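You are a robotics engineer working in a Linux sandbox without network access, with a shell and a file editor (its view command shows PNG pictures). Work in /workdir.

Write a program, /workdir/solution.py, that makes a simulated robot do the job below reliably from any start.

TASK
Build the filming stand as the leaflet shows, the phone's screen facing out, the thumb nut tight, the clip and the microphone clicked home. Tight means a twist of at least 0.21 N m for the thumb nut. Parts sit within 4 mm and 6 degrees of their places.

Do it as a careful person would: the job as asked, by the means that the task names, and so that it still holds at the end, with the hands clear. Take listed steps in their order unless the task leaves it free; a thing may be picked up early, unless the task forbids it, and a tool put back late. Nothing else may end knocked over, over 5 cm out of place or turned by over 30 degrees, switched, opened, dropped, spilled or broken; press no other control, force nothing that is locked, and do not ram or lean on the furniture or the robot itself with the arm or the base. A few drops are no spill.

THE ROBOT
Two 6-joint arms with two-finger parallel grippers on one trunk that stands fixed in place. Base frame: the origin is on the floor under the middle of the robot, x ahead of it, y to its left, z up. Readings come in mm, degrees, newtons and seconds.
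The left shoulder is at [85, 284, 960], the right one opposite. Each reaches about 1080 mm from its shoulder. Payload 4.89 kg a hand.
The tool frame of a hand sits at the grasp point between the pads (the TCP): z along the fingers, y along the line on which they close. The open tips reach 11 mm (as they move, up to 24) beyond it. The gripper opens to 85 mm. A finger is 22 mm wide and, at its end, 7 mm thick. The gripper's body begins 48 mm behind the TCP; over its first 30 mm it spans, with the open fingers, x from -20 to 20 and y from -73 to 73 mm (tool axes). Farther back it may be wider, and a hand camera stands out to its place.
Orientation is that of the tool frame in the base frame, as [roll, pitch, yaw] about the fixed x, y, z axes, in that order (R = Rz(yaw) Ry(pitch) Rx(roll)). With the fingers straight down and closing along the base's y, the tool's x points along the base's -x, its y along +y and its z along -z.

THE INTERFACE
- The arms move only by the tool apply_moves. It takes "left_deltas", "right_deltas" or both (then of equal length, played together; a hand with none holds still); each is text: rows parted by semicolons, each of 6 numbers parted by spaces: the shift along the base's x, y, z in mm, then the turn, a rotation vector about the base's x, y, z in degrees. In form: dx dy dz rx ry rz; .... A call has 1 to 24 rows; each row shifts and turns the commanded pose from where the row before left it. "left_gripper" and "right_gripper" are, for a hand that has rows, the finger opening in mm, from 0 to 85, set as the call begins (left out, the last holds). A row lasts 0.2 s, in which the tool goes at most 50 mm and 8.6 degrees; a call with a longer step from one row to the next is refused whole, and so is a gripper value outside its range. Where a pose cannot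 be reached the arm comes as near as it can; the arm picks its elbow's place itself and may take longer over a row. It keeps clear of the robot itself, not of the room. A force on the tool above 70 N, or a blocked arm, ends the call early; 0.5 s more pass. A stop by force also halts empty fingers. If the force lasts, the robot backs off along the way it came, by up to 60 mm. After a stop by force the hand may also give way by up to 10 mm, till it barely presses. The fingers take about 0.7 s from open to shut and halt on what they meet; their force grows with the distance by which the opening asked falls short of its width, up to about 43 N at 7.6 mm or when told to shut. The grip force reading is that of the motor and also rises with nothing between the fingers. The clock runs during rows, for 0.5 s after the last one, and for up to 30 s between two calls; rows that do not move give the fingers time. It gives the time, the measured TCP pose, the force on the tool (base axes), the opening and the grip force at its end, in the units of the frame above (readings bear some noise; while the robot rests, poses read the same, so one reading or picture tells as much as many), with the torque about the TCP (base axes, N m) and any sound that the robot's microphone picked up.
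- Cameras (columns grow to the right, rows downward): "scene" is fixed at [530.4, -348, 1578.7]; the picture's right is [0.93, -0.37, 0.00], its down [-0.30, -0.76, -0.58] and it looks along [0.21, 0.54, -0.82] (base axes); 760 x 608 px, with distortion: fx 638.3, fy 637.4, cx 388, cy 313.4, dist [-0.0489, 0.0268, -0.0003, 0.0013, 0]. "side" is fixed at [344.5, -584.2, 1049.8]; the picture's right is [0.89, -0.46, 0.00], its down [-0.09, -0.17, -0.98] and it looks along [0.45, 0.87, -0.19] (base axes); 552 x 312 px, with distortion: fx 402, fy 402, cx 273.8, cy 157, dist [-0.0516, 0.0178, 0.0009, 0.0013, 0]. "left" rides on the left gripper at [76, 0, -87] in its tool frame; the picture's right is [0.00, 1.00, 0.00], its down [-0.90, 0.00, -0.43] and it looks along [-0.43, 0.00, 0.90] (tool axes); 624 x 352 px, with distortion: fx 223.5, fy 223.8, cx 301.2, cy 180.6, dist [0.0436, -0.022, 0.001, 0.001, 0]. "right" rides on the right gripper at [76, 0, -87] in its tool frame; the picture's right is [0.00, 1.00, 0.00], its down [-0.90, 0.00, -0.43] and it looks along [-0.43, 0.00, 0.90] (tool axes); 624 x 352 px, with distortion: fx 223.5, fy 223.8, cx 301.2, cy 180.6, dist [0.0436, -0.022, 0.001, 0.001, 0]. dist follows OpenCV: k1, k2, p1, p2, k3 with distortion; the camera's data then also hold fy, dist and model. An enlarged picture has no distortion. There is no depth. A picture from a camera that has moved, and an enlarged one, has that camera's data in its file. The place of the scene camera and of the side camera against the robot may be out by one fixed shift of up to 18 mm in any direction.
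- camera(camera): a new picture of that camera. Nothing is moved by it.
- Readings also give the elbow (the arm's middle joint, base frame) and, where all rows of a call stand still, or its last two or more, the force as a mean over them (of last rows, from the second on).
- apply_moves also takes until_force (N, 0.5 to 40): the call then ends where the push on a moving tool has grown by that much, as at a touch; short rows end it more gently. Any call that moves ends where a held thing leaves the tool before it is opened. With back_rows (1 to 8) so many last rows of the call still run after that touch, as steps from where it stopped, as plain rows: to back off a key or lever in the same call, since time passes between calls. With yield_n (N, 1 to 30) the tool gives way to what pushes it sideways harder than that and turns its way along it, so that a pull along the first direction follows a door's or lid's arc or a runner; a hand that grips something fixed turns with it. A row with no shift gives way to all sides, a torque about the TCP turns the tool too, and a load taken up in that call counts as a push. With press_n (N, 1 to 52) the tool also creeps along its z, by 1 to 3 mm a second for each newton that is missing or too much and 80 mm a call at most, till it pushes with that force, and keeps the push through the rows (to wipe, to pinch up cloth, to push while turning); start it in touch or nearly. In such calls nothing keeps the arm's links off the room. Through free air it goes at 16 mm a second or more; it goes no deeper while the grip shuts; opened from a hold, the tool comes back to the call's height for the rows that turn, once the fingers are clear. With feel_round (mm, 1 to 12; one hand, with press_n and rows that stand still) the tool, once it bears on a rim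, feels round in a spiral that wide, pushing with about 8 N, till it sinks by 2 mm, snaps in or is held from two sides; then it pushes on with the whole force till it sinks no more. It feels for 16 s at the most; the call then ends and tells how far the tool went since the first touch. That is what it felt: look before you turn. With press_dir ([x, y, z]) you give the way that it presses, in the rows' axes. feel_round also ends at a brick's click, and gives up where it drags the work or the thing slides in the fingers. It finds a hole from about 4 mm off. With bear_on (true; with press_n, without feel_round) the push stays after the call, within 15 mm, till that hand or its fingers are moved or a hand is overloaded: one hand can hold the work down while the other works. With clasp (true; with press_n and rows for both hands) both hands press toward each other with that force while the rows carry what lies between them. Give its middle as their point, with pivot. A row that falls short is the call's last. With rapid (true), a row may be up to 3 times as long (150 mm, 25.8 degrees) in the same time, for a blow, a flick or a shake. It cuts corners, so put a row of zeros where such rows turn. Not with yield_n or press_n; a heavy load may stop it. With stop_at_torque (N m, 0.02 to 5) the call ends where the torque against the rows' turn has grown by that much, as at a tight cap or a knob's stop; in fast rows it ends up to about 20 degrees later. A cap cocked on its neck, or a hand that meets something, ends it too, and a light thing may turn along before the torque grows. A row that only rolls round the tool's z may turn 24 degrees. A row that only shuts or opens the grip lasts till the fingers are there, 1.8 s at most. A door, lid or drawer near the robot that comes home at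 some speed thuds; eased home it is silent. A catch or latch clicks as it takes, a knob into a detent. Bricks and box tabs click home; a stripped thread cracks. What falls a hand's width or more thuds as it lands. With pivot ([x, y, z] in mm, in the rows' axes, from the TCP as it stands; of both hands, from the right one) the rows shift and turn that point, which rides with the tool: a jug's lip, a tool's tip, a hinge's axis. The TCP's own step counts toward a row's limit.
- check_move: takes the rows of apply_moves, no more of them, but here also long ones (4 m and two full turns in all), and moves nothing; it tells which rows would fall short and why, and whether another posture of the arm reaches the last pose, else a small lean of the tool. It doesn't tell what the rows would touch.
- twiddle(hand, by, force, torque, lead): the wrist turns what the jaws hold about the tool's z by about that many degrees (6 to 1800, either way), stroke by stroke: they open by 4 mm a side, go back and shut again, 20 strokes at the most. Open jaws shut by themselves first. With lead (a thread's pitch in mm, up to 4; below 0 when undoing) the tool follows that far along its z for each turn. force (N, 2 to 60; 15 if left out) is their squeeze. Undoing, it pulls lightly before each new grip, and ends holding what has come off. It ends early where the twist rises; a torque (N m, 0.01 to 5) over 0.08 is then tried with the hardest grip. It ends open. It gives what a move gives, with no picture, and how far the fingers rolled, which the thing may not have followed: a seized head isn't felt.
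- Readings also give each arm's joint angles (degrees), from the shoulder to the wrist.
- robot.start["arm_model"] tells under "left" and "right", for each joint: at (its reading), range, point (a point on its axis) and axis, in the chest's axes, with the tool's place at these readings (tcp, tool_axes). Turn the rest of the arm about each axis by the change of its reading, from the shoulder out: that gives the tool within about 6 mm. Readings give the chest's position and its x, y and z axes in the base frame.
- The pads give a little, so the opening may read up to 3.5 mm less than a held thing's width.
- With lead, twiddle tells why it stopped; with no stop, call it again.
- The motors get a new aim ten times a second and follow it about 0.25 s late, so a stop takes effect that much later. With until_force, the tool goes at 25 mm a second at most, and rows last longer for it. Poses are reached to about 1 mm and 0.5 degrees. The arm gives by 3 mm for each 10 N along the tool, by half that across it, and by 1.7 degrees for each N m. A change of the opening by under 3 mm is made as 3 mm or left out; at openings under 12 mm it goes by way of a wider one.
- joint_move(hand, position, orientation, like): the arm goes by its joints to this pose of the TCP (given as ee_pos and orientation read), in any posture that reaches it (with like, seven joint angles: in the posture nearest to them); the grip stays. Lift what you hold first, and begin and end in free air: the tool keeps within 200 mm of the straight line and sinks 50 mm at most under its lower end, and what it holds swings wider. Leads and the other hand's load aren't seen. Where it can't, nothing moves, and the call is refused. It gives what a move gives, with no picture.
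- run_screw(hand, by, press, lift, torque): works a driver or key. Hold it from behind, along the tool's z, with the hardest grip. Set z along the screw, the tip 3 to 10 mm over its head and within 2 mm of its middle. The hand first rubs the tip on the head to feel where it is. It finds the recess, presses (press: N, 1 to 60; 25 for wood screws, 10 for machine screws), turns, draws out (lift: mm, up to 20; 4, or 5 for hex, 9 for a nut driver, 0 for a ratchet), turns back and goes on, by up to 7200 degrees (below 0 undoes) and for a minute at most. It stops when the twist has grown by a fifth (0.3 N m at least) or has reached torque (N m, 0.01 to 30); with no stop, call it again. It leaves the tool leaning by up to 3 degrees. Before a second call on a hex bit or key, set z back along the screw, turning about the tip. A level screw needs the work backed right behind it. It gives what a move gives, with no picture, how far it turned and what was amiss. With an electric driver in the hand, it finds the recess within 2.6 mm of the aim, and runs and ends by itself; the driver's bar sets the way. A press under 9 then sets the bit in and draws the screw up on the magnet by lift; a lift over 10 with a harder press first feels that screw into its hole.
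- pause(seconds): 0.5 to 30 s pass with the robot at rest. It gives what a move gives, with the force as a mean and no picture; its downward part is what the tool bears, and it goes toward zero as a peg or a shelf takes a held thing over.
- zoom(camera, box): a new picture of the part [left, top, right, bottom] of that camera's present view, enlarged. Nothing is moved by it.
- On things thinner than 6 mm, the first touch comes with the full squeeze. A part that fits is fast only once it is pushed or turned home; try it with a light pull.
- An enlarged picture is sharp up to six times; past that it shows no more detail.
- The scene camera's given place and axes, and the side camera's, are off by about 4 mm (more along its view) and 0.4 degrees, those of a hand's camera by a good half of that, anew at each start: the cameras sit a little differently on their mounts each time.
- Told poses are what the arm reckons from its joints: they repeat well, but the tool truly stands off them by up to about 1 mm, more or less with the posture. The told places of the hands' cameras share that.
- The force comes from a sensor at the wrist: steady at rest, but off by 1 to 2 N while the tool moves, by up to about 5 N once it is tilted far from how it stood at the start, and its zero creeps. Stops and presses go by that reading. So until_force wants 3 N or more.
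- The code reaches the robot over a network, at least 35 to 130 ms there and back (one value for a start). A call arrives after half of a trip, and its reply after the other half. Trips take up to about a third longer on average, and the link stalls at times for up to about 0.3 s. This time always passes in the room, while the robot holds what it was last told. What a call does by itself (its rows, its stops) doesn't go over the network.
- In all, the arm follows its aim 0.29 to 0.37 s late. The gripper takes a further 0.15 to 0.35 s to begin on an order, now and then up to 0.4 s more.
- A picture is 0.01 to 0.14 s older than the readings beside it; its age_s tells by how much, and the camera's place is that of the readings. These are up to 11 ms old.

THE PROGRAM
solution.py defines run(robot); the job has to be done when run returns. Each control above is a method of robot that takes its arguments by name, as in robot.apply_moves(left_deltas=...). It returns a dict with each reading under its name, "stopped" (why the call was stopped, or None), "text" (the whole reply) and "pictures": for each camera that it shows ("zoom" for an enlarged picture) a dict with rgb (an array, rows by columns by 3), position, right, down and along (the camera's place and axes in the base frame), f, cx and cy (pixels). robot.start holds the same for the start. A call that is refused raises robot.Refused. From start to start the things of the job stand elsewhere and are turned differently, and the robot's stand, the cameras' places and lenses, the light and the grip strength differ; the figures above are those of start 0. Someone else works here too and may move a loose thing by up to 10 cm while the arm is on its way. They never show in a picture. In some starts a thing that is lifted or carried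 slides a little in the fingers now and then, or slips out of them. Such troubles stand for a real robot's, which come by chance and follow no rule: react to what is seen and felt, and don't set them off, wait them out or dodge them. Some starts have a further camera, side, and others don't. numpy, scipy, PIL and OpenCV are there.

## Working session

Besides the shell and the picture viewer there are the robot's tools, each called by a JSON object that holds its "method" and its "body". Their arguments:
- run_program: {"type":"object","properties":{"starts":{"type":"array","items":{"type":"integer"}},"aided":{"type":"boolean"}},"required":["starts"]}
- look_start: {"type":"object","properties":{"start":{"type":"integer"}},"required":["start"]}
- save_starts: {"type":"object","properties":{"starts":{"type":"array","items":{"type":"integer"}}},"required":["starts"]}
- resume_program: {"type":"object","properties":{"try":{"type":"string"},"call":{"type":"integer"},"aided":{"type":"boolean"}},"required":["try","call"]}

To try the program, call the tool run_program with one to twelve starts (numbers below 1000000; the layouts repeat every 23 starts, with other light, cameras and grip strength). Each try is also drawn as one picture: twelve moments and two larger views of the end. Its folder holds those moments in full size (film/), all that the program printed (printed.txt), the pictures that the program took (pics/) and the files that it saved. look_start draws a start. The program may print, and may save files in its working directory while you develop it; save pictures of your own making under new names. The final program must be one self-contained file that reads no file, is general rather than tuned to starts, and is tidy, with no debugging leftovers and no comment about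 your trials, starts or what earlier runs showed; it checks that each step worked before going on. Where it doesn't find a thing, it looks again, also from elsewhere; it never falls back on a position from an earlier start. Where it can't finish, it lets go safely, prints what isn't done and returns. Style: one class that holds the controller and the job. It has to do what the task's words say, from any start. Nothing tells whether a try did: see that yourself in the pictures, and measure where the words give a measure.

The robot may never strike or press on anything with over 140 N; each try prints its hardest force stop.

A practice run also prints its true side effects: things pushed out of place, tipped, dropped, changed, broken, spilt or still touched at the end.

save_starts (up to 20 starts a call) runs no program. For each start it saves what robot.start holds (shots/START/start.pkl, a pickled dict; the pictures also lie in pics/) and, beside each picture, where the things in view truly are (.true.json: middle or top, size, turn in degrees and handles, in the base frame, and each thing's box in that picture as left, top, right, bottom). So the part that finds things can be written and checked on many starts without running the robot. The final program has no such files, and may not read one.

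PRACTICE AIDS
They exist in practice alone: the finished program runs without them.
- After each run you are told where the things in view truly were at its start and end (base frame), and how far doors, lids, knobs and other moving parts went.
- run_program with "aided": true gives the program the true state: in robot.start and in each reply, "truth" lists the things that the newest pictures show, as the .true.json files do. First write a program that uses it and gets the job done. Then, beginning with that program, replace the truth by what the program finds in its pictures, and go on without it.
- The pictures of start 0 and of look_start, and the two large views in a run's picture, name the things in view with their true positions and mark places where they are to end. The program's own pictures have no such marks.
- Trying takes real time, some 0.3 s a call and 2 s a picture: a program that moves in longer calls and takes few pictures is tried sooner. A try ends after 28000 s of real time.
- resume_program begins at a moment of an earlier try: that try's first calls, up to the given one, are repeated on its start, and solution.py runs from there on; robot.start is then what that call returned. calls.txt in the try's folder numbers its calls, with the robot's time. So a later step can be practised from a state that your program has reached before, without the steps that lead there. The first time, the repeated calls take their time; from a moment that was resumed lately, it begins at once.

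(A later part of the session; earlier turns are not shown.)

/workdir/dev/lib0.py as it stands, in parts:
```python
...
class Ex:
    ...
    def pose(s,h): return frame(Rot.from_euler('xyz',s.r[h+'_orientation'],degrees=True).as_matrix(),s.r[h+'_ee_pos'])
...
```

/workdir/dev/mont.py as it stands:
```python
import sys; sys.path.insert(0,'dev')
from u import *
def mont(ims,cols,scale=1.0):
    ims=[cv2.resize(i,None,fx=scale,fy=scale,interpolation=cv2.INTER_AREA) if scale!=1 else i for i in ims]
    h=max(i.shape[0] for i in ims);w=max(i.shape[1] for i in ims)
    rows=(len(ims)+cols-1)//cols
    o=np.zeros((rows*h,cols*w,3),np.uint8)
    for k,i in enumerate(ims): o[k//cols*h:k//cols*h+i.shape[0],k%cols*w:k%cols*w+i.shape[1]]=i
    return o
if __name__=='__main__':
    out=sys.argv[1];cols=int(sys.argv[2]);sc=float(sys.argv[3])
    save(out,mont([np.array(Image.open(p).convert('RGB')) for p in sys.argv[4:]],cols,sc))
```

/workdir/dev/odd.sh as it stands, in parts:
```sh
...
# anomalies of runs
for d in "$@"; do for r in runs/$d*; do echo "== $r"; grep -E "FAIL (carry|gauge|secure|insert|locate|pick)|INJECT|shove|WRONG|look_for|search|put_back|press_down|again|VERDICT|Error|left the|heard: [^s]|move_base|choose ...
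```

```bash
cd /workdir; cat src/h_grip.py; cat src/c_parts.py
```

```text
# ---------------------------------------------------------------- choosing grips

# The leaflet's steps: what each part goes on, its place there and how deep the two engage.
SEATS = {
    'bank': ('base', shift(0, -36, 16), 17.5), 'pole': ('base', shift(0, 30, 16), 55),
    'bar': ('pole', shift(0, -24.6, 119.9), 24), 'nut': ('bar', shift(0, 24.6, 11.9), 13),
    'cradle': ('bar', shift(0, -23.4, 11.9), 16), 'phone': ('cradle', shift(0, 0, 23.4), 24),
    'clip': ('cradle', shift(0, 4, 94.5), 14), 'light': ('bar', shift(114, 25.2, 11.9), 16),
    'battery': ('light', shift(0, 14.1, 21.1), 23), 'filter': ('light', shift(0, -20.1, 21.1), 52),
    'mic': ('bar', shift(-114, 24.6, 11.9), 22), 'foam': ('mic', shift(0, 0, 54), 30)}
# How far over its place a part leaves the fingers: the nut rests on its thread, the filter slides home.
LET_GO = dict.fromkeys(SEATS, 0.0) | {'nut': 7.4, 'filter': 7.0}
# Where parts are gripped: point, closing axis, width, how far the fingertips go past the point, cost.
GRIP_SITES = {
    'base': [((0, 30, 52), 'y', 14.7, 14, 0)],
    'bank': [((0, 0, 44), 'y', 21.7, 12, 0), ((22, 0, 44), 'y', 21.7, 12, 0.3), ((-22, 0, 44), 'y', 21.7, 12, 0.3),
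             ((0, 0, 30), 'z', 60, 9, 1), ((28, 0, 30), 'z', 60, 7, 1.5), ((-28, 0, 30), 'z', 60, 7, 1.5)],
    'pole': [((0, 0, 100), 'y', 24, 10, 0), ((0, 0, 100), 'x', 31.9, 10, 0.1),
             ((0, 0, 30), 'y', 31.7, 10, 0.5), ((0, 0, 30), 'x', 39.7, 10, 0.5)],
    'bar': [((0, -5, 6), 'x', 32, 4.5, 0), ((32, 24.6, 6), 'y', 29.7, 4.5, 0.5), ((-32, 24.6, 6), 'y', 29.7, 4.5, 0.5),
            ((60, 24.6, 6), 'z', 11.9, 9, 2), ((-60, 24.6, 6), 'z', 11.9, 9, 2)],
    'nut': [((0, 0, 11), 'y', 31.7, 6, 0), ((0, 0, 8.5), 'z', 17, 6, 1)],
    'cradle': [((0, 9.5, 80), 'y', 7.7, 10, 0), ((0, 9.5, 70), 'x', 31.5, 3, 0.6), ((0, 0, 9), 'x', 40, 6, 1.5),
               ((42, 0, 20), 'y', 16.8, 6, 1.5), ((-42, 0, 20), 'y', 16.8, 6, 1.5)],
    'phone': [((31, 0, 54), 'y', 7.4, 12, 0), ((-31, 0, 54), 'y', 7.4, 12, 0), ((0, 0, 35.3), 'z', 70.7, 3.2, 1)],
    'clip': [((0, 3, 8), 'x', 27.8, 5.5, 0), ((0, 0, 7), 'y', 26.9, 5, 0.3), ((0, 5.5, 7.8), 'z', 15.6, 5, 1)],
    'light': [((0, -8.55, 60), 'y', 18.4, 10, 0), ((0, -0.7, 9), 'x', 50, 6, 1), ((0, -7, 58), 'x', 71.7, 0, 1),
              ((0, -0.7, 8), 'y', 44, 6, 1.5)],
    'battery': [((0, 3, 44), 'x', 38, 11, 0), ((0, 0, 40), 'x', 38, 8, 0.2), ((0, 0, 40), 'y', 19.6, 10, 0.2),
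                ((0, 0, 16), 'x', 38, 8, 1), ((0, 0, 27.8), 'z', 55.7, 7, 1)],
    'filter': [((0, 0, 55), 'y', 2.7, 8, 0), ((0, 0, 42), 'x', 64.2, 1.3, 1)],
    'mic': [((0, 0, 42), 'y', 18, 9, 0), ((0, 0, 25), 'y', 18, 9, 1)],
    'foam': [((0, 0, 20), 'y', 36, 8, 0)]}
JAW_AXES = {'x': turn('z', 90), 'y': np.eye(4), 'z': turn('x', 90)}
MOST_LEAN = 92.0
LIFT = 45.0
SHOVE_OPENING = 14.0


def opening_for(width, skew=0.0):
    return min(width + 16 + 0.7 * abs(skew), 85.0)


def grips_for(name):
    """All tool poses, in a part's frame, in which the open hand fits round it."""
    shape, rows = SHAPES[name], []
    for point, axis, width, depth, cost in GRIP_SITES[name]:
        balls = hand_balls(opening_for(width))
        for angle, flip in product(range(-180, 180, 15), (0, 180)):
            slant = np.radians(abs((angle + 45) % 90 - 45))
            past = (depth - 11 * np.sin(slant)) / np.cos(slant)
            pose = (shift(*point) @ JAW_AXES[axis] @ turn('y', angle) @ DOWN @ turn('z', flip)
                    @ shift(z=past - tip_reach(width)))
            corners = place(inverse(pose), shape.corners)
            back = np.clip(tip_reach(width) - corners[:, 2].min(), 20, 55) + 25
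            approach = pose @ shift(z=-np.linspace(0, back, 8))
            if clearance(place(approach, balls[:, :3]), balls[:, 3], [(shape, np.eye(4))]).min() > 1.5:
                rows.append((pose, width, back, cost + 0.5 * np.sin(slant), np.vstack([balls, hand_balls(width)])))
    return SimpleNamespace(**dict(zip(('pose', 'width', 'back', 'cost', 'balls'), map(np.array, zip(*rows)))))


def twins(name):
    """The turns about its own axis that leave a part as it is."""
    return turn('z', np.arange(0, 360, PERIODS[name] or 15))


def part_balls(name):
    """Balls along the edges of a part."""
    points = SHAPES[name].point
    return np.c_[points[spread_out(points, 40)], np.full(40, 3.0)]


GRIPS = {name: grips_for(name) for name in GRIP_SITES}
PART_BALLS = {name: part_balls(name) for name in GRIP_SITES}


def key_poses(tools, back, rise):
    """The grip's pose twice, then poses on the way back and on the way up; even ones are gripping."""
    return np.stack([tools, tools, shift(z=rise / 2) @ tools, tools @ shift(z=-back / 2),
                     shift(z=rise) @ tools, tools @ shift(z=-back)], -3)


def standing(things):
    """Those things that reach up from the table, as against the table and what is below it."""
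    return [(shape, pose) for shape, pose in things if place(pose, shape.middle)[2] > TABLE_HEIGHT]


def grip_options(name, pose, rise, things=None, most_lean=MOST_LEAN, skews=(0,)):
    """Per hand and grip, the best way to handle a part at a pose: cost, tool pose in the part's frame, skew.

    A skewed hand leans sideways and tips the part into line as it closes.
    Without things, only the arm's range and the table top are regarded.
    """
    grips, count = GRIPS[name], len(twins(name))
    square = np.tile(twins(name)[:, None] @ grips.pose, (len(skews), 1, 1, 1))
    skews = np.repeat(skews, count)
    local = square @ (shift(z=12) @ turn('x', skews) @ shift(z=-12))[:, None]
    tools = pose @ local
    leaning, sloping = 180 - lean(tools), np.abs(square[..., :3, 1] @ pose[2, :3])
    way, index = np.nonzero((leaning < most_lean) & (sloping < 0.3))
    tools, balls = tools[way, index], grips.balls[index]
    lowest = ((balls[..., :3] * tools[:, None, 2, :3]).sum(-1) - balls[..., 3]).min(1) + tools[:, 2, 3]
    way, index, tools = (array[lowest > TABLE_HEIGHT - 0.3] for array in (way, index, tools))
    basic = grips.cost[index] + 0.6 * (leaning[way, index] / 45) ** 2 + 3 * sloping[way, index] + (skews[way] / 12) ** 2
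    poses = key_poses(tools, grips.back[index], rise)
    costs = np.full((2, *local.shape[:2]), np.inf)
    for h, hand in enumerate(HANDS):
        joints = joints_for(hand, poses if things else poses[:, 3:])
        total = basic + strain(joints).max(1)
        for width, skew in product(np.unique(grips.width), np.unique(skews)) if things else ():
            some = np.isfinite(total) & (grips.width[index] == width) & (skews[way] == skew)
            shut, wide = hand_balls(width), hand_balls(opening_for(width, skew))
            gaps = np.minimum(arm_gap(hand, joints[some, ::2], shut, standing(things)),
                              arm_gap(hand, joints[some, 1::2], wide, standing(things))).min(1)
            clear = (gaps > 1) & (arm_gap(hand, joints[some, 1], wide, [*things, (SHAPES[name], pose)]) > 0.5)
            total[some] += np.where(clear, 2 * np.exp((1 - gaps) / 3), np.inf)
        costs[h, way, index] = total
    best = costs.argmin(1)
    return SimpleNamespace(cost=costs.min(1), grip=local[best, np.arange(len(grips.pose))], skew=skews[best])


def pick_options(name, pose, things):
    """The ways to pick a part up; skewed ones are regarded only where square ones are hard."""
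    options = grip_options(name, pose, LIFT, things)
    if options.cost.min() > 2.5 and name not in SLOTS:
        return grip_options(name, pose, LIFT, things, skews=(0, -10, 10, -20, 20, -30, 30))
    return options


def seat_options(name, seat, things=None):
    """The ways to mount a part; the nut has to be turned from straight above."""
    return grip_options(name, seat @ shift(z=LET_GO[name]), SEATS[name][2] + 20 - LET_GO[name], things,
                        5 if name == 'nut' else MOST_LEAN)


def plan_move(name, hand, index, taking, leaving, spot=None):
    """A move of a part, by one hand and grip, to a spot on the table or else to its seat."""
    width = GRIPS[name].width[index]
    return SimpleNamespace(
        name=name, hand=HANDS[hand], index=index, width=width, opening=opening_for(width, taking.skew[hand, index]),
        back=GRIPS[name].back[index], take=taking.grip[hand, index], leave=leaving.grip[hand, index], spot=spot,
        outdated=False)


def pressing_pose(name, pose, grip):
    """The pose of the shut hand, turned as for a grip, whose fingertips rest on top of a part."""
    middle, boxes = np.array(GRIP_SITES[name][0][0][:2]), SHAPES[name].boxes
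    top = (boxes[:, 2] + boxes[:, 5])[(np.abs(boxes[:, :2] - middle) < boxes[:, 3:5] + 5).all(1)].max()
    rotation, balls = (pose @ grip)[:3, :3], hand_balls(0)
    tips = balls[balls[:, 2] > 15]
    undersides = tips[:, :3] @ rotation.T - tips[:, 3:] * [0, 0, 1]
    lowest = undersides[undersides[:, 2] < undersides[:, 2].min() + 1].mean(0)
    return frame(rotation, place(pose, np.r_[middle, top]) - lowest)


def room_at(poses, points, table, things):
    """Per pose, how far some points of a part are from the table's edges and from what stands on it."""
    points = place(poses, points)
    to_edge = SHAPES['table'].half[:2] - np.abs(place(inverse(table), points.reshape(-1, 3))[:, :2])
    return np.minimum(to_edge.reshape(len(poses), -1).min(1), clearance(points, 0.0, standing(things), 40.0))


def free_spots(name, table, things, upright, count=120):
    """Poses in which a part can be put down on the table with room round it."""
    chance, spots = np.random.default_rng(0), []
    for resting in RESTING[name]:
        if lean(resting) < 10 or not upright:
            middle = place(resting, SHAPES[name].middle) * [1, 1, 0]
            x, y, yaw = chance.uniform((-600, -320, 0), (400, 100, 360), (15 * count, 3)).T
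            poses = table @ shift(x, y) @ turn('z', yaw) @ shift(*-middle) @ resting
            spots += list(poses[room_at(poses, PART_BALLS[name][:, :3], table, things) > 30][:count])
    return spots


def shove_ways(name, pose, table, things):
    """Shifts that take a part over the table to where it has more room or is nearer to an arm; best first."""
    around, length = np.array(list(product(range(0, 360, 15), (50, 90, 140)))).T
    ways = turn('z', around)[:, :3, 0] * length[:, None]
    tracks = shift(*(np.linspace(0, 1, 8)[:, None, None] * ways).T) @ pose
    room = room_at(tracks.reshape(-1, 4, 4), PART_BALLS[name][:, :3], table, things).reshape(len(ways), -1)
    ends = place(tracks[:, -1], SHAPES[name].middle[None])
    far = np.linalg.norm((ends - [place(SIDE[hand], ARM_FOOT) for hand in HANDS])[..., :2], axis=-1).min(1)
    costs = (far - 750).clip(0) / 50 - room[:, -1] / 10 - room.mean(1) / 20 + length / 100
    return [ways[i] for i in np.argsort(costs) if room[i].min() > min(room[i, 0], 8) - 1]


def plan_shove(name, pose, way, things):
    """The hand, and its poses over the start, at the start and at the end, that push a part by a shift; or None."""
    shape, balls, plans = SHAPES[name], hand_balls(SHOVE_OPENING), []
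    heights, middle = place(pose, shape.corners)[:, 2], place(pose, shape.middle)
    slants = [(0, 0), *product((15, 30, 45, 60), (0, -40, 40))]
    for hand, (leaning, aside), roll in product(HANDS, slants, range(0, 360, 90)):
        axis = place(turn('z', aside), unit(np.cross(middle - place(SIDE[hand], ARM_FOOT), (0, 0, 1))))
        tool = from_twist(np.r_[0, 0, 0, leaning * axis]) @ turn('z', np.degrees(np.arctan2(*way[1::-1])) + roll) @ DOWN
        tips = place(tool, balls[:, :3])
        lowest = (tips[:, 2] - balls[:, 3]).min()
        origin = np.r_[middle[:2] - place(tool, (0, 0, 20))[:2], heights.min() + min(4, np.ptp(heights) / 6) - lowest]
        if np.isnan(joints_for(hand, shift(*origin) @ tool)[0]):
            continue
        backs = origin - np.arange(0, 200, 3)[:, None] * unit(way)
        touching = np.flatnonzero(clearance(backs[:, None] + tips, balls[:, 3], [(shape, pose)]) < 6)
        if len(touching):
            start = shift(*backs[touching[-1]]) @ tool
            poses = [start @ shift(z=-60), start, shift(*way) @ start]
            joints = joints_for(hand, np.array([*poses, start @ shift(z=-30), shift(*way / 2) @ start]))
            if np.isfinite(joints).all() and arm_gap(hand, joints, balls, standing(things)).min() > 2:
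                plans.append((strain(joints).max() + leaning / 25 + (roll % 180) / 90, hand, poses))
    return min(plans, key=lambda plan: plan[0])[1:] if plans else None


def base_sites(base, table, fixed, loose):
    """Poses for the base near the one it has: the effort of each move, and the loose parts in its way."""
    steps = np.r_[-200:-49:20, -40:41:10, 60:201:20]
    x, y, yaw = np.array(list(product(steps, steps, (0, -12, 12, -25, 25, -50, 50, -90, 90, 180))), float).T
    sites = shift(x, y) @ base @ turn('z', yaw)
    efforts = np.hypot(x, y) / 60 + np.abs(yaw) / 50 + 2 * ((np.hypot(x, y) > 45) | (np.abs(yaw) > 25))
    plate = grid(np.linspace(-72, 72, 9), np.linspace(-55, 55, 7), 8).reshape(-1, 3)
    free = room_at(sites, plate, table, fixed) > 17
    sites, efforts, names = sites[free], efforts[free], np.array(list(loose))
    blocked = np.array([room_at(sites, plate, table, [(SHAPES[name], loose[name])]) < 17 for name in names]).T
    efforts += 2.5 * blocked.sum(1)
    return [(sites[i], efforts[i], names[blocked[i]].tolist()) for i in np.argsort(efforts)]


def joint_points(name, pose, target, height=60):
    """Points on the lower end of a part, both where it is and where it is going."""
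    points = PART_BALLS[name][:, :3]
    return place(np.array([pose, target]), points[points[:, 2] < height]).reshape(-1, 3)


def cheapest_route(costs, goals):
    """The moves (state reached, hand, grip) that lead from state 0 to the best end.

    costs: per state, hand and grip; goals: per state, the cost of ending there.
    """
    flat, values, moves = costs.reshape(len(costs), -1), [goals], []
    for _ in range(3):
        arriving = flat + values[-1][:, None]
        leaving = flat + arriving.min(0) + 2.5
        moves.append((leaving.argmin(1), arriving.argmin(0)))
        values.append(np.minimum(leaving.min(1), goals))
    route, state = [], 0
    for (grip, target), value in zip(moves[::-1], values[::-1]):
        if value[state] < goals[state]:
            route.append((target[grip[state]], *np.unravel_index(grip[state], costs.shape[1:])))
            state = route[-1][0]
    return route

# ---------------------------------------------------------------- the parts
# Each part stands on z = 0 the way it is mounted, its length along x and its front toward -y.

def wall(x, y, z, bevel=None):
    """Box between pairs of limits; bevel = (axis, end, width, height) cuts a lead-in at its top."""
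    corners = np.array(list(product(x, y, z)), float)
    if bevel is None:
        return corners
    axis, end, width, height = bevel
    limits = (x, y)[axis]
    cut = (corners[:, axis] == limits[end]) & (corners[:, 2] == z[1])
    lower, inner = corners[cut] - [0, 0, height], corners[cut].copy()
    inner[:, axis] += width * np.sign(limits[1 - end] - limits[end])
    return np.vstack([corners[~cut], lower, inner])


def both_ends(*pieces):
    return [piece * [side, 1, 1] for piece in pieces for side in (1, -1)]


SHAPES = {
    'base': model(
        block(160, 125, 2.1, 16, radius=18),
        (block(99.3, 29.4, 16, 33.5, y=-36, radius=3), block(94.1, 24.1, 16, 33.5, y=-36)),
        block(21.7, 14.7, 16, 70.9, y=30, chamfer=1.3), spacing=3),
    'bank': model(pillow(91.85, 21.7, 0, 60, 4)),
    'pole': model(
        block(39.7, 31.7, 0, 57, radius=4.4), block(31.9, 24, 57, 119.9, radius=3),
        block(23.7, 11.8, 119.9, 131.4, chamfer=1.35), lathe((7.85, 131.4), (7.85, 141.4), (6, 144))),
    'bar': model(
        (block(265.6, 29.7, 0, 11.9, y=24.6, radius=9), block(24.8, 12.3, 0, 11.9, y=24.6)),
        np.vstack([block(32, 21, 0, 11.9, y=-28.8, radius=8), block(32, 2, 0, 11.9, y=8.75)]),
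        block(20, 8.7, 11.9, 28, y=-23.4, chamfer=1.0),
        block(19.5, 10, 11.9, 28, x=114, y=24.6, chamfer=1.0),
        lathe((6, 11.9), (6, 31), (3.5, 34), x=-114) + [0, 24.6, 0], spacing=2.5),
    'nut': model((lathe((31.7, 5.3), (31.7, 17)), lathe((9.3, 5.3), (9.3, 17))),
                 lathe((26, 0), (26, 5.3)), spacing=1.5),
    'cradle': model(
        block(40, 28, 0, 17.5, radius=4), block(156, 16.8, 17.5, 23.4), block(31.5, 7.7, 17.5, 94.5, y=9.5),
        block(17.8, 7, 94.5, 108.2, y=9.5, chamfer=1),
        *both_ends(wall((74.3, 78), (-8.4, 8.4), (23.4, 47.5), (0, 0, 2, 3)),
                   wall((64.7, 74.3), (-8.4, -4.65), (23.4, 47.5), (1, 1, 2, 3)),
                   wall((64.7, 74.3), (4.65, 8.4), (23.4, 47.5), (1, 0, 2, 3)))),
    'phone': model(pillow(147, 7.4, 0, 70.7, 3)),
    'clip': model(
        (block(27.8, 15.9, 0, 15.6, y=5.5, radius=3), block(18.9, 8.4, 0, 15.6, y=5.5)),
        pillow(27.8, 11.6, 0, 11.6, 1.8, y=-7.65), spacing=1.5),
    'light': model(
        block(50, 44, 0, 18, y=-0.7, radius=4), block(76, 55, 18, 21.1),
        np.vstack([block(71.7, 18.4, 21.1, 67.6, y=-8.55), block(66, 12.6, 67.6, 73.3, y=-8.55)]),
        (block(46.2, 27, 21.1, 43.6, y=14.1), block(39.1, 21.1, 21.1, 43.6, y=14.1)),
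        *both_ends(wall((32.75, 38), (-27.5, -17.75), (21.1, 57.7), (0, 0, 3.3, 6)),
                   wall((26.85, 32.75), (-27.5, -22.4), (21.1, 57.7), (1, 1, 3.3, 6)))),
    'battery': model(pillow(38, 19.6, 0, 55.7, 3)),
    'filter': model(pillow(64.2, 2.7, 0, 61.85, 0.7)),
    'mic': model(lathe((27.7, 0), (27.7, 11.7)), lathe((18, 11.7), (18, 57.7)),
                 lathe((17.1, 57.7), (17.1, 79.9), (12.2, 83.7))),
    'foam': model(lathe((36, 0), (36, 29), (35.2, 33.5), (33, 38), (29.2, 41.8), (24, 44.7), (17, 46.3), (8, 47))),
    'rest': model(
        wall((-60, 60), (-35, 35), (0, 6)), wall((-60, 60), (-35, -25), (6, 22)),
        wall((-60, 60), (-15, 17), (6, 22)), wall((-60, 60), (22, 35), (6, 22)), spacing=3),
    'leaflet': model(wall((-210, 210), (0, 2), (0, 299)), spacing=8),
    'table': model(wall((-670, 670), (-355, 355), (-1, 0)), spacing=10),
}
```

```bash
cd /workdir; cut -c1-170 runs/022_start24/log.txt | grep -v "^.\{15\} *fit\|check" | sed -e 's/; the commanded pose.*//' | awk 'NR>0' | grep -n "" | sed -n '1,400p' | grep -E "bring|INJECT|look_for|search|FAIL|Error|orient|shove|put_|give_up|carry" | cut -c1-140 | head -130
```

```text
3:  32  186   19 orient phone False
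5:  34  203   53 bring bank
6:  34  203   53  carry <bank left #22 seat>
12:  71  251  107 bring pole
13:  71  251  107  carry <pole left #19 seat>
18: 109  301  158 carry <nut left #29 [880.  200.2]>
20: 120  315  175  put_down <nut left #29 [880.  200.2]> [880.  200.2 740. ]
22: 129  332  189 bring bar
23: 129  332  189  carry <bar left #25 seat>
24: 136  341  195   look_for bar [787.3 247.4 740. ]
25: 150  393  204    search12 sightings bar 0.63 (array([843.5, 278.4, 739.8]), 'err [ 0.5  0.4 -0.2] yaw -0.4 tilt 0.0/0') [843.0, 278.0, 7
26: 155  419  240    search13 confirm bar 0.58 (array([842.8, 278. , 739.8]), 'err [-0.2  0.  -0.2] yaw -0.5 tilt 0.0/0') [843.0, 278.0, 757
27: 155  419  240   FAIL locate left -> False 
28: 155  419  240   FAIL pick_up <bar left #25 seat> -> False 
29: 155  419  240  FAIL carry -> False 
30: 155  419  240  carry <bar left #24 seat>
35: 192  467  296 bring nut
36: 192  468  296  carry <nut left #25 seat>
45: 227  688  510 bring cradle
46: 227  689  510  carry <cradle right #47 seat>
50: 245  716  543   INJECTED DROP cradle
51: 245  716  543   FAIL travel right -> False 
52: 246  719  546   FAIL travel right -> False 
53: 246  719  546   FAIL reach right -> False 
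54: 246  719  546   FAIL come_over <cradle right #47 seat> -> False 
55: 246  719  546   FAIL put_on <cradle right #47 seat> -> False 
56: 246  719  546   give_up <cradle right #47 seat>
58: 249  722  551   FAIL give_up -> False 
59: 249  722  551   look_for cradle [ 915.  -103.2  977.8]
60: 263  842  558    search23 sightings cradle 0.54 (array([ 880.4, -176.5,  754. ]), 'err [-2.1 -1.1 -0.6] yaw -0.2 tilt 72.4/72') [833.0, 
61: 268  870  592    search24 confirm cradle 0.65 (array([ 880.2, -176.9,  755.2]), 'err [-2.1 -1.8  0.8] yaw 0.2 tilt 72.2/72') [833.0, -19
62: 268  870  592  FAIL carry -> False 
63: 268  876  592  carry <cradle right #35 [950.1 -79.2]>
65: 282  898  624   put_down <cradle right #35 [950.1 -79.2]> [950.1 -79.2 754. ]
67: 295  919  643  carry <cradle right #36 [ 686.4 -156.9]>
69: 306  937  663   put_down <cradle right #36 [ 686.4 -156.9]> [ 686.4 -156.9  740. ]
71: 321  959  686  carry <cradle left #13 seat>
76: 354 1017  738 bring phone
77: 354 1017  738  carry <phone left #51 seat>
79: 376 1049  775   INJECTED DROP phone
80: 376 1049  775   FAIL travel left -> False 
81: 377 1052  779   FAIL travel left -> False 
82: 377 1052  779   FAIL reach left -> False 
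83: 377 1052  779   FAIL come_over <phone left #51 seat> -> False 
84: 377 1052  779   FAIL put_on <phone left #51 seat> -> False 
85: 377 1052  779   give_up <phone left #51 seat>
86: 380 1055  784   FAIL give_up -> False 
87: 380 1055  784   look_for phone [ 741.6  -69.6 1021.2]
88: 394 1114  796    search34 sightings phone 0.53 (array([661.5, -23.3, 766.5]), 'err [-0.2  0.3  0.8] yaw -0.7 tilt 109.4/74') [695.0, -23
89: 399 1140  829    search35 confirm phone 0.58 (array([660.2, -23.9, 762.6]), 'err [-0.7 -0.1 -0.8] yaw 179.3 tilt 105.3/74') [695.0, -23.
90: 399 1140  829  FAIL carry -> False 
91: 399 1140  829  orient phone True
92: 401 1147  837  carry <phone right #93 [ 752.  -117.7]>
94: 413 1166  862   put_down <phone right #93 [ 752.  -117.7]> [ 752.  -117.7  819.4]
96: 425 1185  880   FAIL put_down -> False 
97: 425 1185  880   give_up <phone right #93 [ 752.  -117.7]>
98: 425 1185  880    put_back <phone right #93 [ 752.  -117.7]>
99: 426 1187  881     put_down <phone right #93 [ 752.  -117.7]> [729.7 -23.2 744.1]
101: 435 1204  898   FAIL give_up -> False 
102: 435 1204  898  FAIL carry -> False 
103: 435 1206  898  carry <phone right #95 [747.6 -82.7]>
105: 447 1220  914   put_down <phone right #95 [747.6 -82.7]> [747.6 -82.7 818.1]
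107: 461 1243  936  carry <phone right #17 seat>
112: 502 1310 1001 bring clip
113: 502 1310 1001  carry <clip left #24 seat>
116: 524 1342 1040   INJECTED DROP clip
117: 524 1342 1040   FAIL travel left -> False 
118: 525 1346 1044   FAIL travel left -> False 
119: 525 1346 1044   FAIL reach left -> False 
120: 525 1346 1044   FAIL come_over <clip left #24 seat> -> False 
121: 525 1346 1044   FAIL put_on <clip left #24 seat> -> False 
122: 525 1346 1044   give_up <clip left #24 seat>
123: 528 1349 1050   FAIL give_up -> False 
124: 528 1349 1050   look_for clip [609.3  61.  966.2]
125: 541 1365 1054    search46 sightings clip 0.65 (array([704. ,  94.9, 740.1]), 'err [ 1.   0.9 -0.1] yaw -0.3 tilt 0.0/0') [703.0, 94.0, 
126: 545 1377 1064    search47 confirm clip 0.59 (array([703.9,  95.4, 740.1]), 'err [ 0.9  1.4 -0.1] yaw 0.0 tilt 0.0/0') [703.0, 94.0, 748
127: 545 1377 1064  FAIL carry -> False 
128: 545 1377 1064  carry <clip right #31 seat>
136: 583 1448 1124 bring light
137: 583 1448 1124  carry <light left #7 seat>
140: 604 1480 1158   INJECTED DROP light
141: 604 1480 1158   FAIL travel left -> False 
142: 605 1483 1163   FAIL travel left -> False 
143: 605 1483 1163   FAIL reach left -> False 
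144: 605 1483 1163   FAIL come_over <light left #7 seat> -> False 
145: 605 1483 1163   FAIL put_on <light left #7 seat> -> False 
146: 605 1483 1163   give_up <light left #7 seat>
147: 608 1487 1168   FAIL give_up -> False 
148: 608 1487 1168   look_for light [ 754.1  446.6 1023.9]
149: 623 1675 1180    search53 sightings light 0.52 (array([864. , 431.8, 767. ]), 'err [-1.3 -1.4  0.4] yaw 0.0 tilt 89.5/90') [871.0, 397.
150: 626 1705 1214    search54 confirm light 0.61 (array([865. , 432.9, 766.1]), 'err [-0.5 -0.3 -0.6] yaw -0.4 tilt 89.6/90') [871.0, 397.0
151: 626 1705 1214  FAIL carry -> False 
152: 626 1709 1214  carry <light left #68 seat>
157: 661 1776 1274 bring battery
158: 661 1776 1274  carry <battery left #25 seat>
159: 679 1802 1304   FAIL pick_up <battery left #25 seat> -> False 
160: 679 1802 1304  FAIL carry -> False 
161: 679 1803 1304  carry <battery left #24 seat>
162: 694 1820 1323   FAIL pick_up <battery left #24 seat> -> False 
163: 694 1820 1323  FAIL carry -> False 
164: 694 1821 1323  carry <battery left #27 seat>
165: 702 1831 1329   look_for battery [932.2 435.8 739.9]
166: 716 1850 1336    search62 sightings battery 0.80 (array([924.2, 432. , 748.9]), 'err [-0.7  0.5 -0.7] yaw -0.1 tilt 89.0/90') [951.0, 4
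167: 722 1866 1349    search63 confirm battery 0.62 (array([977.6, 452.2, 747.3]), 'err [ 0.8  0.7 -1.8] yaw 2.1 tilt 88.1/90') [951.0, 441.
168: 722 1866 1349   FAIL locate left -> False 
169: 722 1866 1349   FAIL pick_up <battery left #27 seat> -> False 
170: 722 1866 1349  FAIL carry -> False 
171: 722 1866 1349  orient battery True
172: 723 1869 1349  carry <battery left #30 seat>
177: 757 1928 1400 bring filter
178: 757 1929 1400  carry <filter right #23 seat>
181: 778 1960 1436   INJECTED DROP filter
182: 779 1964 1440   FAIL travel right -> False 
183: 779 1964 1440   FAIL reach right -> False 
184: 779 1964 1440   FAIL come_over <filter right #23 seat> -> False 
185: 779 1964 1440   FAIL put_on <filter right #23 seat> -> False 
186: 779 1964 1440   give_up <filter right #23 seat>
187: 782 1967 1446   FAIL give_up -> False 
188: 782 1967 1446   look_for filter [ 753.5 -100.7 1006.9]
189: 796 1984 1454    search69 sightings filter 0.57 (array([ 793.5, -316. ,  770. ]), 'err [-23.6  22.2   2.4] yaw -49.2 tilt 114.1/74') [8
190: 799 1990 1463    search70 confirm filter 0.32 (array([ 861.8, -352. ,  749.3]), 'err [-7.1 -1.2  0.2] yaw -0.5 tilt 78.9/74') [839.0, -
191: 808 2001 1467    search71 sightings filter 0.52 (array([ 874.1, -538.7,  761. ]), 'err [   9.7 -199.    -0.6] yaw 25.3 tilt 102.3/74') 
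192: 810 2006 1475    search72 confirm filter 0.08 (array([ 807. , -547.2,  793. ]), 'err [ -32.8 -218.5   23.6] yaw 42.5 tilt 117.7/74') [8
193: 819 2017 1479    search73 sightings filter 0.53 (array([ 868.9, -353.7,  745. ]), 'err [ 0.6 -5.2 -3.6] yaw 3.9 tilt 77.9/74') [839.0, 
194: 823 2024 1487    search74 confirm filter 0.31 (array([ 810.6, -362.3,  760.5]), 'err [ 1.  -0.5 -2. ] yaw 1.0 tilt 104.0/74') [839.0, -
195: 832 2037 1491    search75 sightings filter 0.56 (array([ 749.9, -326.9,  743. ]), 'err [-120.1   29.4  -11.8] yaw -10.5 tilt 89.6/74') 
196: 836 2045 1500    search76 confirm filter 0.47 (array([ 718.4, -359.8,  741.3]), 'err [-122.1   27.1  -14.5] yaw 82.8 tilt 91.5/74') [83
197: 836 2045 1500  FAIL carry -> False 
198: 836 2046 1500  shove filter
199: 836 2073 1500 Error gave up the filter is out of reach
```

```bash
cd /workdir; cat > dev/flow.sh <<'E'
#!/bin/bash
# flow of a run: flow.sh run [from_call [to_call]]
awk -v a=${2:-0} -v b=${3:-99999} '$1>=a && $1<=b' runs/$1/log.txt | grep -E "bring|INJECT|look_for|search|FAIL (gauge|secure|insert|pick|can_leave|put_down|go_and|park)|Error|orient|shove|put_back|  carry|offset|left the|press_down|again|VERDICT|WRONG|move_base" | sed -e 's/; the commanded pose.*//' -e 's/array//' -e 's/  */ /g' | cut -c1-${W:-135}
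E
chmod +x dev/flow.sh; dev/flow.sh 022_start33 200 | head -90
```

```text
 202 684 503 search19 confirm cradle 0.62 (([ 482.1, -916.3, 754.1]), 'err [-0.1 -0.8 0.2] yaw -0.5 tilt 89.9/90') [508.0, -963.0, 754.
 202 684 503 carry <cradle right #36 seat>
 236 742 561 offset cradle -> [ 0.1 -0. 0.5 0.2 0. 0.5] 
 236 742 561 bring phone
 236 742 561 carry <phone right #11 seat>
 252 767 589 INJECTED DROP phone
 256 776 600 look_for phone [ 346.6 -744.3 1019.9]
 270 862 608 search25 sightings phone 0.43 (([ 296.3, -739.5, 744.8]), 'err [ 11.3 -21.2 -31.5] yaw 0.5 tilt 92.1/0') [307.0, -746.0, 7
 274 887 643 search26 confirm phone 0.36 (([ 335.9, -819.8, 745.2]), 'err [ 6.8 -46.4 -32.2] yaw 0.9 tilt 94.0/0') [307.0, -746.0, 775.
 284 951 653 search27 sightings phone 0.39 (([ 108.2, -1108.1, 744.7]), 'err [-227.6 -382.7 -29. ] yaw -92.5 tilt 87.9/0') [307.0, -746
 288 977 693 search28 confirm phone 0.46 (([ 119.7, -1102.1, 748.7]), 'err [-212.3 -381.1 -26.2] yaw -83.1 tilt 89.7/0') [307.0, -746.0
 298 1045 703 search29 sightings phone 0.39 (([ 61.7, -1105.6, 742.5]), 'err [-256. -393.3 -32.4] yaw -55.6 tilt 89.7/0') [307.0, -746.
 301 1069 741 search30 confirm phone 0.66 (([ 59.8, -1128.4, 800.4]), 'err [-264. -399.6 -0.5] yaw 97.1 tilt 137.1/0') [307.0, -746.0, 
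 301 1069 741 orient phone True
 307 1078 752 shove phone
 314 1091 772 look_for phone [ 102.4 -1153.2 800.4]
 328 1157 779 search31 sightings phone 0.41 (([ 195. , -1176.5, 749.1]), 'err [-137.1 -405.7 -27.8] yaw -172.6 tilt 93.1/0') [307.0, -7
 331 1180 813 search32 confirm phone 0.43 (([ 149.9, -1122.3, 754.9]), 'err [-132.1 -401.1 -22.8] yaw -172.9 tilt 94.3/0') [307.0, -746
 341 1244 824 search33 sightings phone 0.45 (([ 342.6, -748.9, 772. ]), 'err [ 62.8 -25.2 -6.2] yaw -167.7 tilt 95.2/0') [307.0, -746.0
 345 1270 861 search34 confirm phone 0.38 (([ 372. , -778.3, 790.1]), 'err [ 45.7 -12.9 -7.2] yaw -173.3 tilt 129.1/0') [307.0, -746.0,
 354 1339 867 search35 sightings phone 0.53 (([ 183.4, -1088.3, 754.5]), 'err [ -98.6 -367.2 -23.2] yaw -172.8 tilt 94.3/0') [307.0, -7
 358 1365 906 search36 confirm phone 0.50 (([ 187. , -1087.1, 746.8]), 'err [ -94.9 -366. -28.3] yaw 7.2 tilt 90.1/0') [307.0, -746.0, 
 358 1365 906 orient phone True
 364 1376 919 shove phone
 370 1402 940 look_for phone [ 250.8 -1088.6 746.6]
 384 1456 946 search37 sightings phone 0.57 (([ 8. , -1038.5, 771.6]), 'err [-276.4 -265.4 -5.6] yaw 102.2 tilt 93.6/0') [307.0, -746.0
 387 1480 981 search38 confirm phone 0.42 (([ -22.8, -1042.7, 759.2]), 'err [-308.7 -272.1 -1.8] yaw -79.6 tilt 66.8/0') [307.0, -746.0
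 397 1578 992 search39 sightings phone 0.47 (([ 68.2, -956.9, 743.1]), 'err [-215.2 -184.5 -32.1] yaw -79.8 tilt 90.4/0') [307.0, -746.
 400 1603 1032 search40 confirm phone 0.44 (([ 78.7, -976.9, 769.1]), 'err [-207.5 -202.8 -11.1] yaw 104.7 tilt 98.5/0') [307.0, -746.0
 410 1693 1040 search41 sightings phone 0.49 (([ 65.9, -1067.6, 778.5]), 'err [-272.2 -335.5 -5.8] yaw -101.8 tilt 105.2/0') [307.0, -7
 413 1717 1077 search42 confirm phone 0.47 (([ 29.7, -1096.1, 779.6]), 'err [-252.3 -325.3 7.6] yaw -83.6 tilt 85.1/0') [307.0, -746.0,
 422 1791 1082 search43 sightings phone 0.56 (([ 819.3, -688.8, 748.7]), 'err [534.7 32.8 -14.1] yaw 4.9 tilt 69.9/0') [307.0, -746.0, 
 426 1816 1118 search44 confirm phone 0.63 (([ 829.4, -684.3, 742.5]), 'err [546.2 35.6 -31.8] yaw -175.6 tilt 88.8/0') [307.0, -746.0,
 426 1816 1118 orient phone True
 435 1833 1135 shove phone
 435 1845 1135 Error gave up the phone is out of reach
 435 1845 1135 bring clip
 435 1845 1135 carry <clip right #23 seat>
 444 1867 1161 look_for clip [ 695. -715.6 740.3]
 458 1892 1168 search46 sightings clip 0.63 (([ 643.2, -757. , 740. ]), 'err [ 0.2 0. -0.2] yaw 0.2 tilt 0.0/0') [643.0, -757.0, 748.0]
 462 1902 1177 search47 confirm clip 0.66 (([ 642.7, -756.5, 739.8]), 'err [-0.3 0.5 -0.4] yaw 0.2 tilt 0.0/0') [643.0, -757.0, 748.0]
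 462 1902 1177 FAIL pick_up <clip right #23 seat> -> False 
 462 1902 1177 carry <clip right #23 seat>
 477 1929 1203 INJECTED DROP clip
 481 1937 1214 look_for clip [ 626.1 -756. 967.3]
 494 1958 1217 search49 sightings clip 0.64 (([ 615.3, -739.1, 740.1]), 'err [ 0.3 -0.1 -0.1] yaw 0.4 tilt 0.0/0') [615.0, -739.0, 748.
 498 1970 1228 search50 confirm clip 0.74 (([ 614.9, -739.8, 740. ]), 'err [-0.1 -0.8 -0.2] yaw -0.2 tilt 0.0/0') [615.0, -739.0, 748.0
 498 1970 1228 carry <clip right #22 seat>
 541 2047 1292 offset clip -> [ 0.1 -0.2 0.5 -0.4 0.1 0.6] 
 541 2047 1292 bring light
 541 2047 1292 carry <light right #63 seat>
 558 2076 1324 INJECTED DROP light
 563 2086 1336 look_for light [ 873. -247.2 1013.8]
 577 2262 1343 search56 sightings light 0.52 (([ 885.9, -361.7, 768.3]), 'err [0.3 0.1 1.2] yaw 0.2 tilt 90.1/90') [880.0, -398.0, 767.
 582 2294 1379 search57 confirm light 0.51 (([ 887. , -362.5, 766.1]), 'err [ 1.2 -0.6 -0.1] yaw -0.1 tilt 88.6/90') [880.0, -398.0, 76
 582 2296 1379 carry <light right #52 [ 872.1 -241.3]>
 587 2306 1395 look_for foam [ 853.7 -349.2 740.1]
 601 2324 1402 search59 sightings foam 0.76 (([ 825.5, -371.7, 740. ]), 'err [1.5 0.3 0.5] yaw -0.0 tilt 0.0/0') [824.0, -372.0, 763.0]
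 606 2333 1410 search60 confirm foam 0.66 (([ 825. , -371.4, 740.1]), 'err [1. 0.6 0.6] yaw 0.0 tilt 0.0/0') [824.0, -372.0, 763.0]
 606 2333 1410 FAIL pick_up <light right #52 [ 872.1 -241.3]> -> False 
 606 2336 1410 carry <light right #52 [ 872.1 -241.3]>
 617 2351 1431 FAIL pick_up <light right #52 [ 872.1 -241.3]> -> False 
 617 2356 1431 carry <light right #53 [ 622.8 -411.3]>
 633 2375 1456 FAIL pick_up <light right #53 [ 622.8 -411.3]> -> False 
 633 2381 1456 carry <light right #54 [ 872.1 -241.3]>
 659 2420 1497 carry <light right #9 seat>
 687 2474 1540 offset light -> [-0.1 1.6 0.4 0.1 0.2 0.4] 
 687 2474 1540 bring battery
 687 2475 1540 carry <battery right #24 seat>
 713 2517 1575 offset battery -> [-0.5 0.6 0.7 0.9 0.2 -0.1] 
 713 2517 1575 bring filter
 713 2517 1575 carry <filter right #24 seat>
 729 2543 1601 INJECTED DROP filter
 734 2552 1613 look_for filter [ 383.5 -718.2 1013.5]
 748 2572 1620 search74 sightings filter 0.59 (([ 491.1, -635.4, 762.9]), 'err [ 0.6 -1.3 0.1] yaw 0.4 tilt 108.5/73') [475.0, -659.0, 
 752 2580 1629 search75 confirm filter 0.57 (([ 460. , -685.3, 743. ]), 'err [ 0.8 -1.5 -0.5] yaw -0.2 tilt 72.2/73') [475.0, -659.0, 7
 752 2581 1629 carry <filter right #58 [ 711.4 -263.8]>
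 773 2626 1669 carry <filter right #67 [ 404.7 -764.4]>
 800 2674 1714 carry <filter right #24 seat>
 807 2689 1727 look_for filter [ 399.4 -772.2 745.5]
 821 2710 1734 search81 sightings filter 0.57 (([ 399.3, -772.7, 746.3]), 'err [ 0.5 -0.6 0. ] yaw -0.3 tilt 6.5/5') [396.0, -770.0, 77
 826 2721 1744 search82 confirm filter 0.70 (([ 397.7, -773. , 744.9]), 'err [-0.5 -0.9 -1.3] yaw -0.3 tilt 5.7/5') [396.0, -770.0, 777
 826 2721 1744 FAIL pick_up <filter right #24 seat> -> False 
 826 2721 1744 carry <filter right #24 seat>
 862 2791 1795 offset filter -> [ 0.6 -0.2 -0.3 0.5 -0.2 2.3] 
 862 2791 1795 bring mic
 862 2800 1795 carry <mic right #61 seat>
 862 2801 1795 FAIL go_and_watch left -> False 
 868 2813 1814 FAIL pick_up <mic right #61 seat> -> False 
 868 2821 1814 carry <mic right #84 seat>
```

```bash
cd /workdir; cat dev/t15.py; cat dev/vis.py | head -70; cat dev/st.py
```

```text
from vis import *
import resource
for f in sys.argv[1:]:
    d=load_fit(glob.glob('/workdir/runs/'+f)[0]);b=StandBuilder.__new__(StandBuilder);b.table=d['table'];b.things=d['things'];n=d['name']
    t=time.time();p,s=b.search(n,d['views'],*d['a'],**d['k']);T=d['truth'][n]
    print(f,n,'%.2f'%s,'err',(place(p,SHAPES[n].middle)-T['centre']).round(1),'lean %.0f/%s'%(lean(p),T['tilt']),'%.0fs'%(time.time()-t),resource.getrusage(0).ru_maxrss//1000)
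    ims=[draw(v,n,p,up=2,crop=True) for v in d['views']]
cv2.imwrite('o.png',pack(ims,1500)[...,::-1])
import sys; sys.path.insert(0,'/workdir/dev')
import glob, pickle, time, numpy as np, cv2
from u import save, truth, SHORT
from mont import mont
np.set_printoptions(precision=2,suppress=True,linewidth=170)
for _f in sorted(glob.glob('/workdir/src/[a-z]_*.py')):
    exec(compile(open(_f).read(),_f,'exec'))
def told(z): return frame(np.c_[z['right'],z['down'],z['along']],z['position'])
def toolof(z,h=None):
    h=h or z['cam'];r=z['read']
    return frame(Rotation.from_euler('xyz',r[h+'_orientation'],degrees=True).as_matrix(),r[h+'_ee_pos'])
def tpose(t,n=None):
    if n=='mic' and t['tilt']>45: return shift(*t['centre'])@turn('z',t['yaw'])@turn('y',95)@shift(0,0,-42)
    return shift(*t['centre'][:2],t['foot_top_z'][0])@turn('z',t['yaw'])
def draw(view,name,pose,up=1,im=None,col=(0,255,0),gain=1.0,crop=False,err=np.eye(4)):
    shape=SHAPES[name];pose=view.camera@inverse(view.camera@err)@pose
    if im is None: im=cv2.resize((255*(view.rgb/255.)**gain).astype(np.uint8),None,fx=up,fy=up,interpolation=cv2.INTER_CUBIC)
    i=visible(shape,place(inverse(pose),view.camera[:3,3]))
    P=place(pose,shape.point[i]);keep=unblocked(P,view.camera[:3,3],without(view.things,name))&in_sight(view,P)
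    uv=(project(view,P[keep])[0]+0.5)*up-0.5
    for u in uv.clip(-1e4,1e4): cv2.circle(im,tuple((u*16).astype(int)),11,col,-1,cv2.LINE_AA,4)
    if crop and len(uv):
        a=(uv.min(0)-15).clip(0).astype(int);b=(uv.max(0)+15).astype(int);im=im[a[1]:b[1],a[0]:b[0]]
    return im
def pack(ims,W=1900):
    rows=[[]];w=0
    for i in ims:
        if w+i.shape[1]>W and rows[-1]: rows.append([]);w=0
        rows[-1].append(i);w+=i.shape[1]
    H=sum(max(i.shape[0] for i in r) for r in rows);o=np.zeros((H,max(sum(i.shape[1] for i in r) for r in rows),3),np.uint8);y=0
    for r in rows:
        x=0
        for i in r: o[y:y+i.shape[0],x:x+i.shape[1]]=i;x+=i.shape[1]
        y+=max(i.shape[0] for i in r)
    return o
def slim(v): return dict(source=v.source,rgb=v.rgb,camera=v.camera,f=v.f,centre=v.centre,cover=v.cover.clip(0,6e4).astype(np.uint16),things=v.things)
def fat(d):
    v=make_view(d['source'],dict(rgb=d['rgb'],f=d['f'],cx=d['centre'][0],cy=d['centre'][1]),d['camera'],np.zeros((0,3)),np.zeros(0),d['things']);v.cover=d['cover'].astype(np.float32);return v
def survey_data(s):
    d=pickle.load(open(sorted(glob.glob(f'/workdir/runs/*_start{s}/survey.pkl'))[-1],'rb'))
    for v in d['views']:
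        c=v['cover'];c[:22]=0;c[-12:]=0;c[:,:14]=0;c[:,-32:]=0
    return [fat(v) for v in d['views']],d['table'],d['truth']
def load_state(path):
    b=StandBuilder.__new__(StandBuilder);b.__dict__.update(pickle.load(open(glob.glob('/workdir/runs/'+path)[0],'rb')));return b
def load_fit(path):
    d=pickle.load(open(path,'rb'));V=[fat(v) for v in d['views']]
    for v,w in zip(V,d['views']): v.white=w['white']
    d['views']=V;return d
def guesses_of(d): return [guess(g['name'],g['pose'],g['spread'],[d['views'][i] for i in g['views']],g['pivot']) for g in d['guesses']]
def survey(run):
    d=pickle.load(open(glob.glob(f'/workdir/runs/{run}/survey.pkl')[0],'rb'));s=int(run.split('start')[1])
    b=StandBuilder.__new__(StandBuilder);b.mount_errors=dict.fromkeys(AS_TOLD,np.eye(4));b.whites=dict.fromkeys(AS_TOLD,np.array([180.0,169,150]));b.things={};b.table=d['table'];b.mounted=[];b.clutter=[]
    return b,[fat(v) for v in d['views']],d['truth']
import sys,cv2,numpy as np
ims=[]
for a in sys.argv[1:]:
    r,n=a.split(':');ims+=[cv2.imread(f'/workdir/runs/{r}/fit{int(k):03d}.jpg') for k in n.split(',')]
w=max(i.shape[1] for i in ims)
cv2.imwrite('/workdir/dev/o.png',np.vstack([np.pad(x,((0,0),(0,w-x.shape[1]),(0,0))) for x in ims]))
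```

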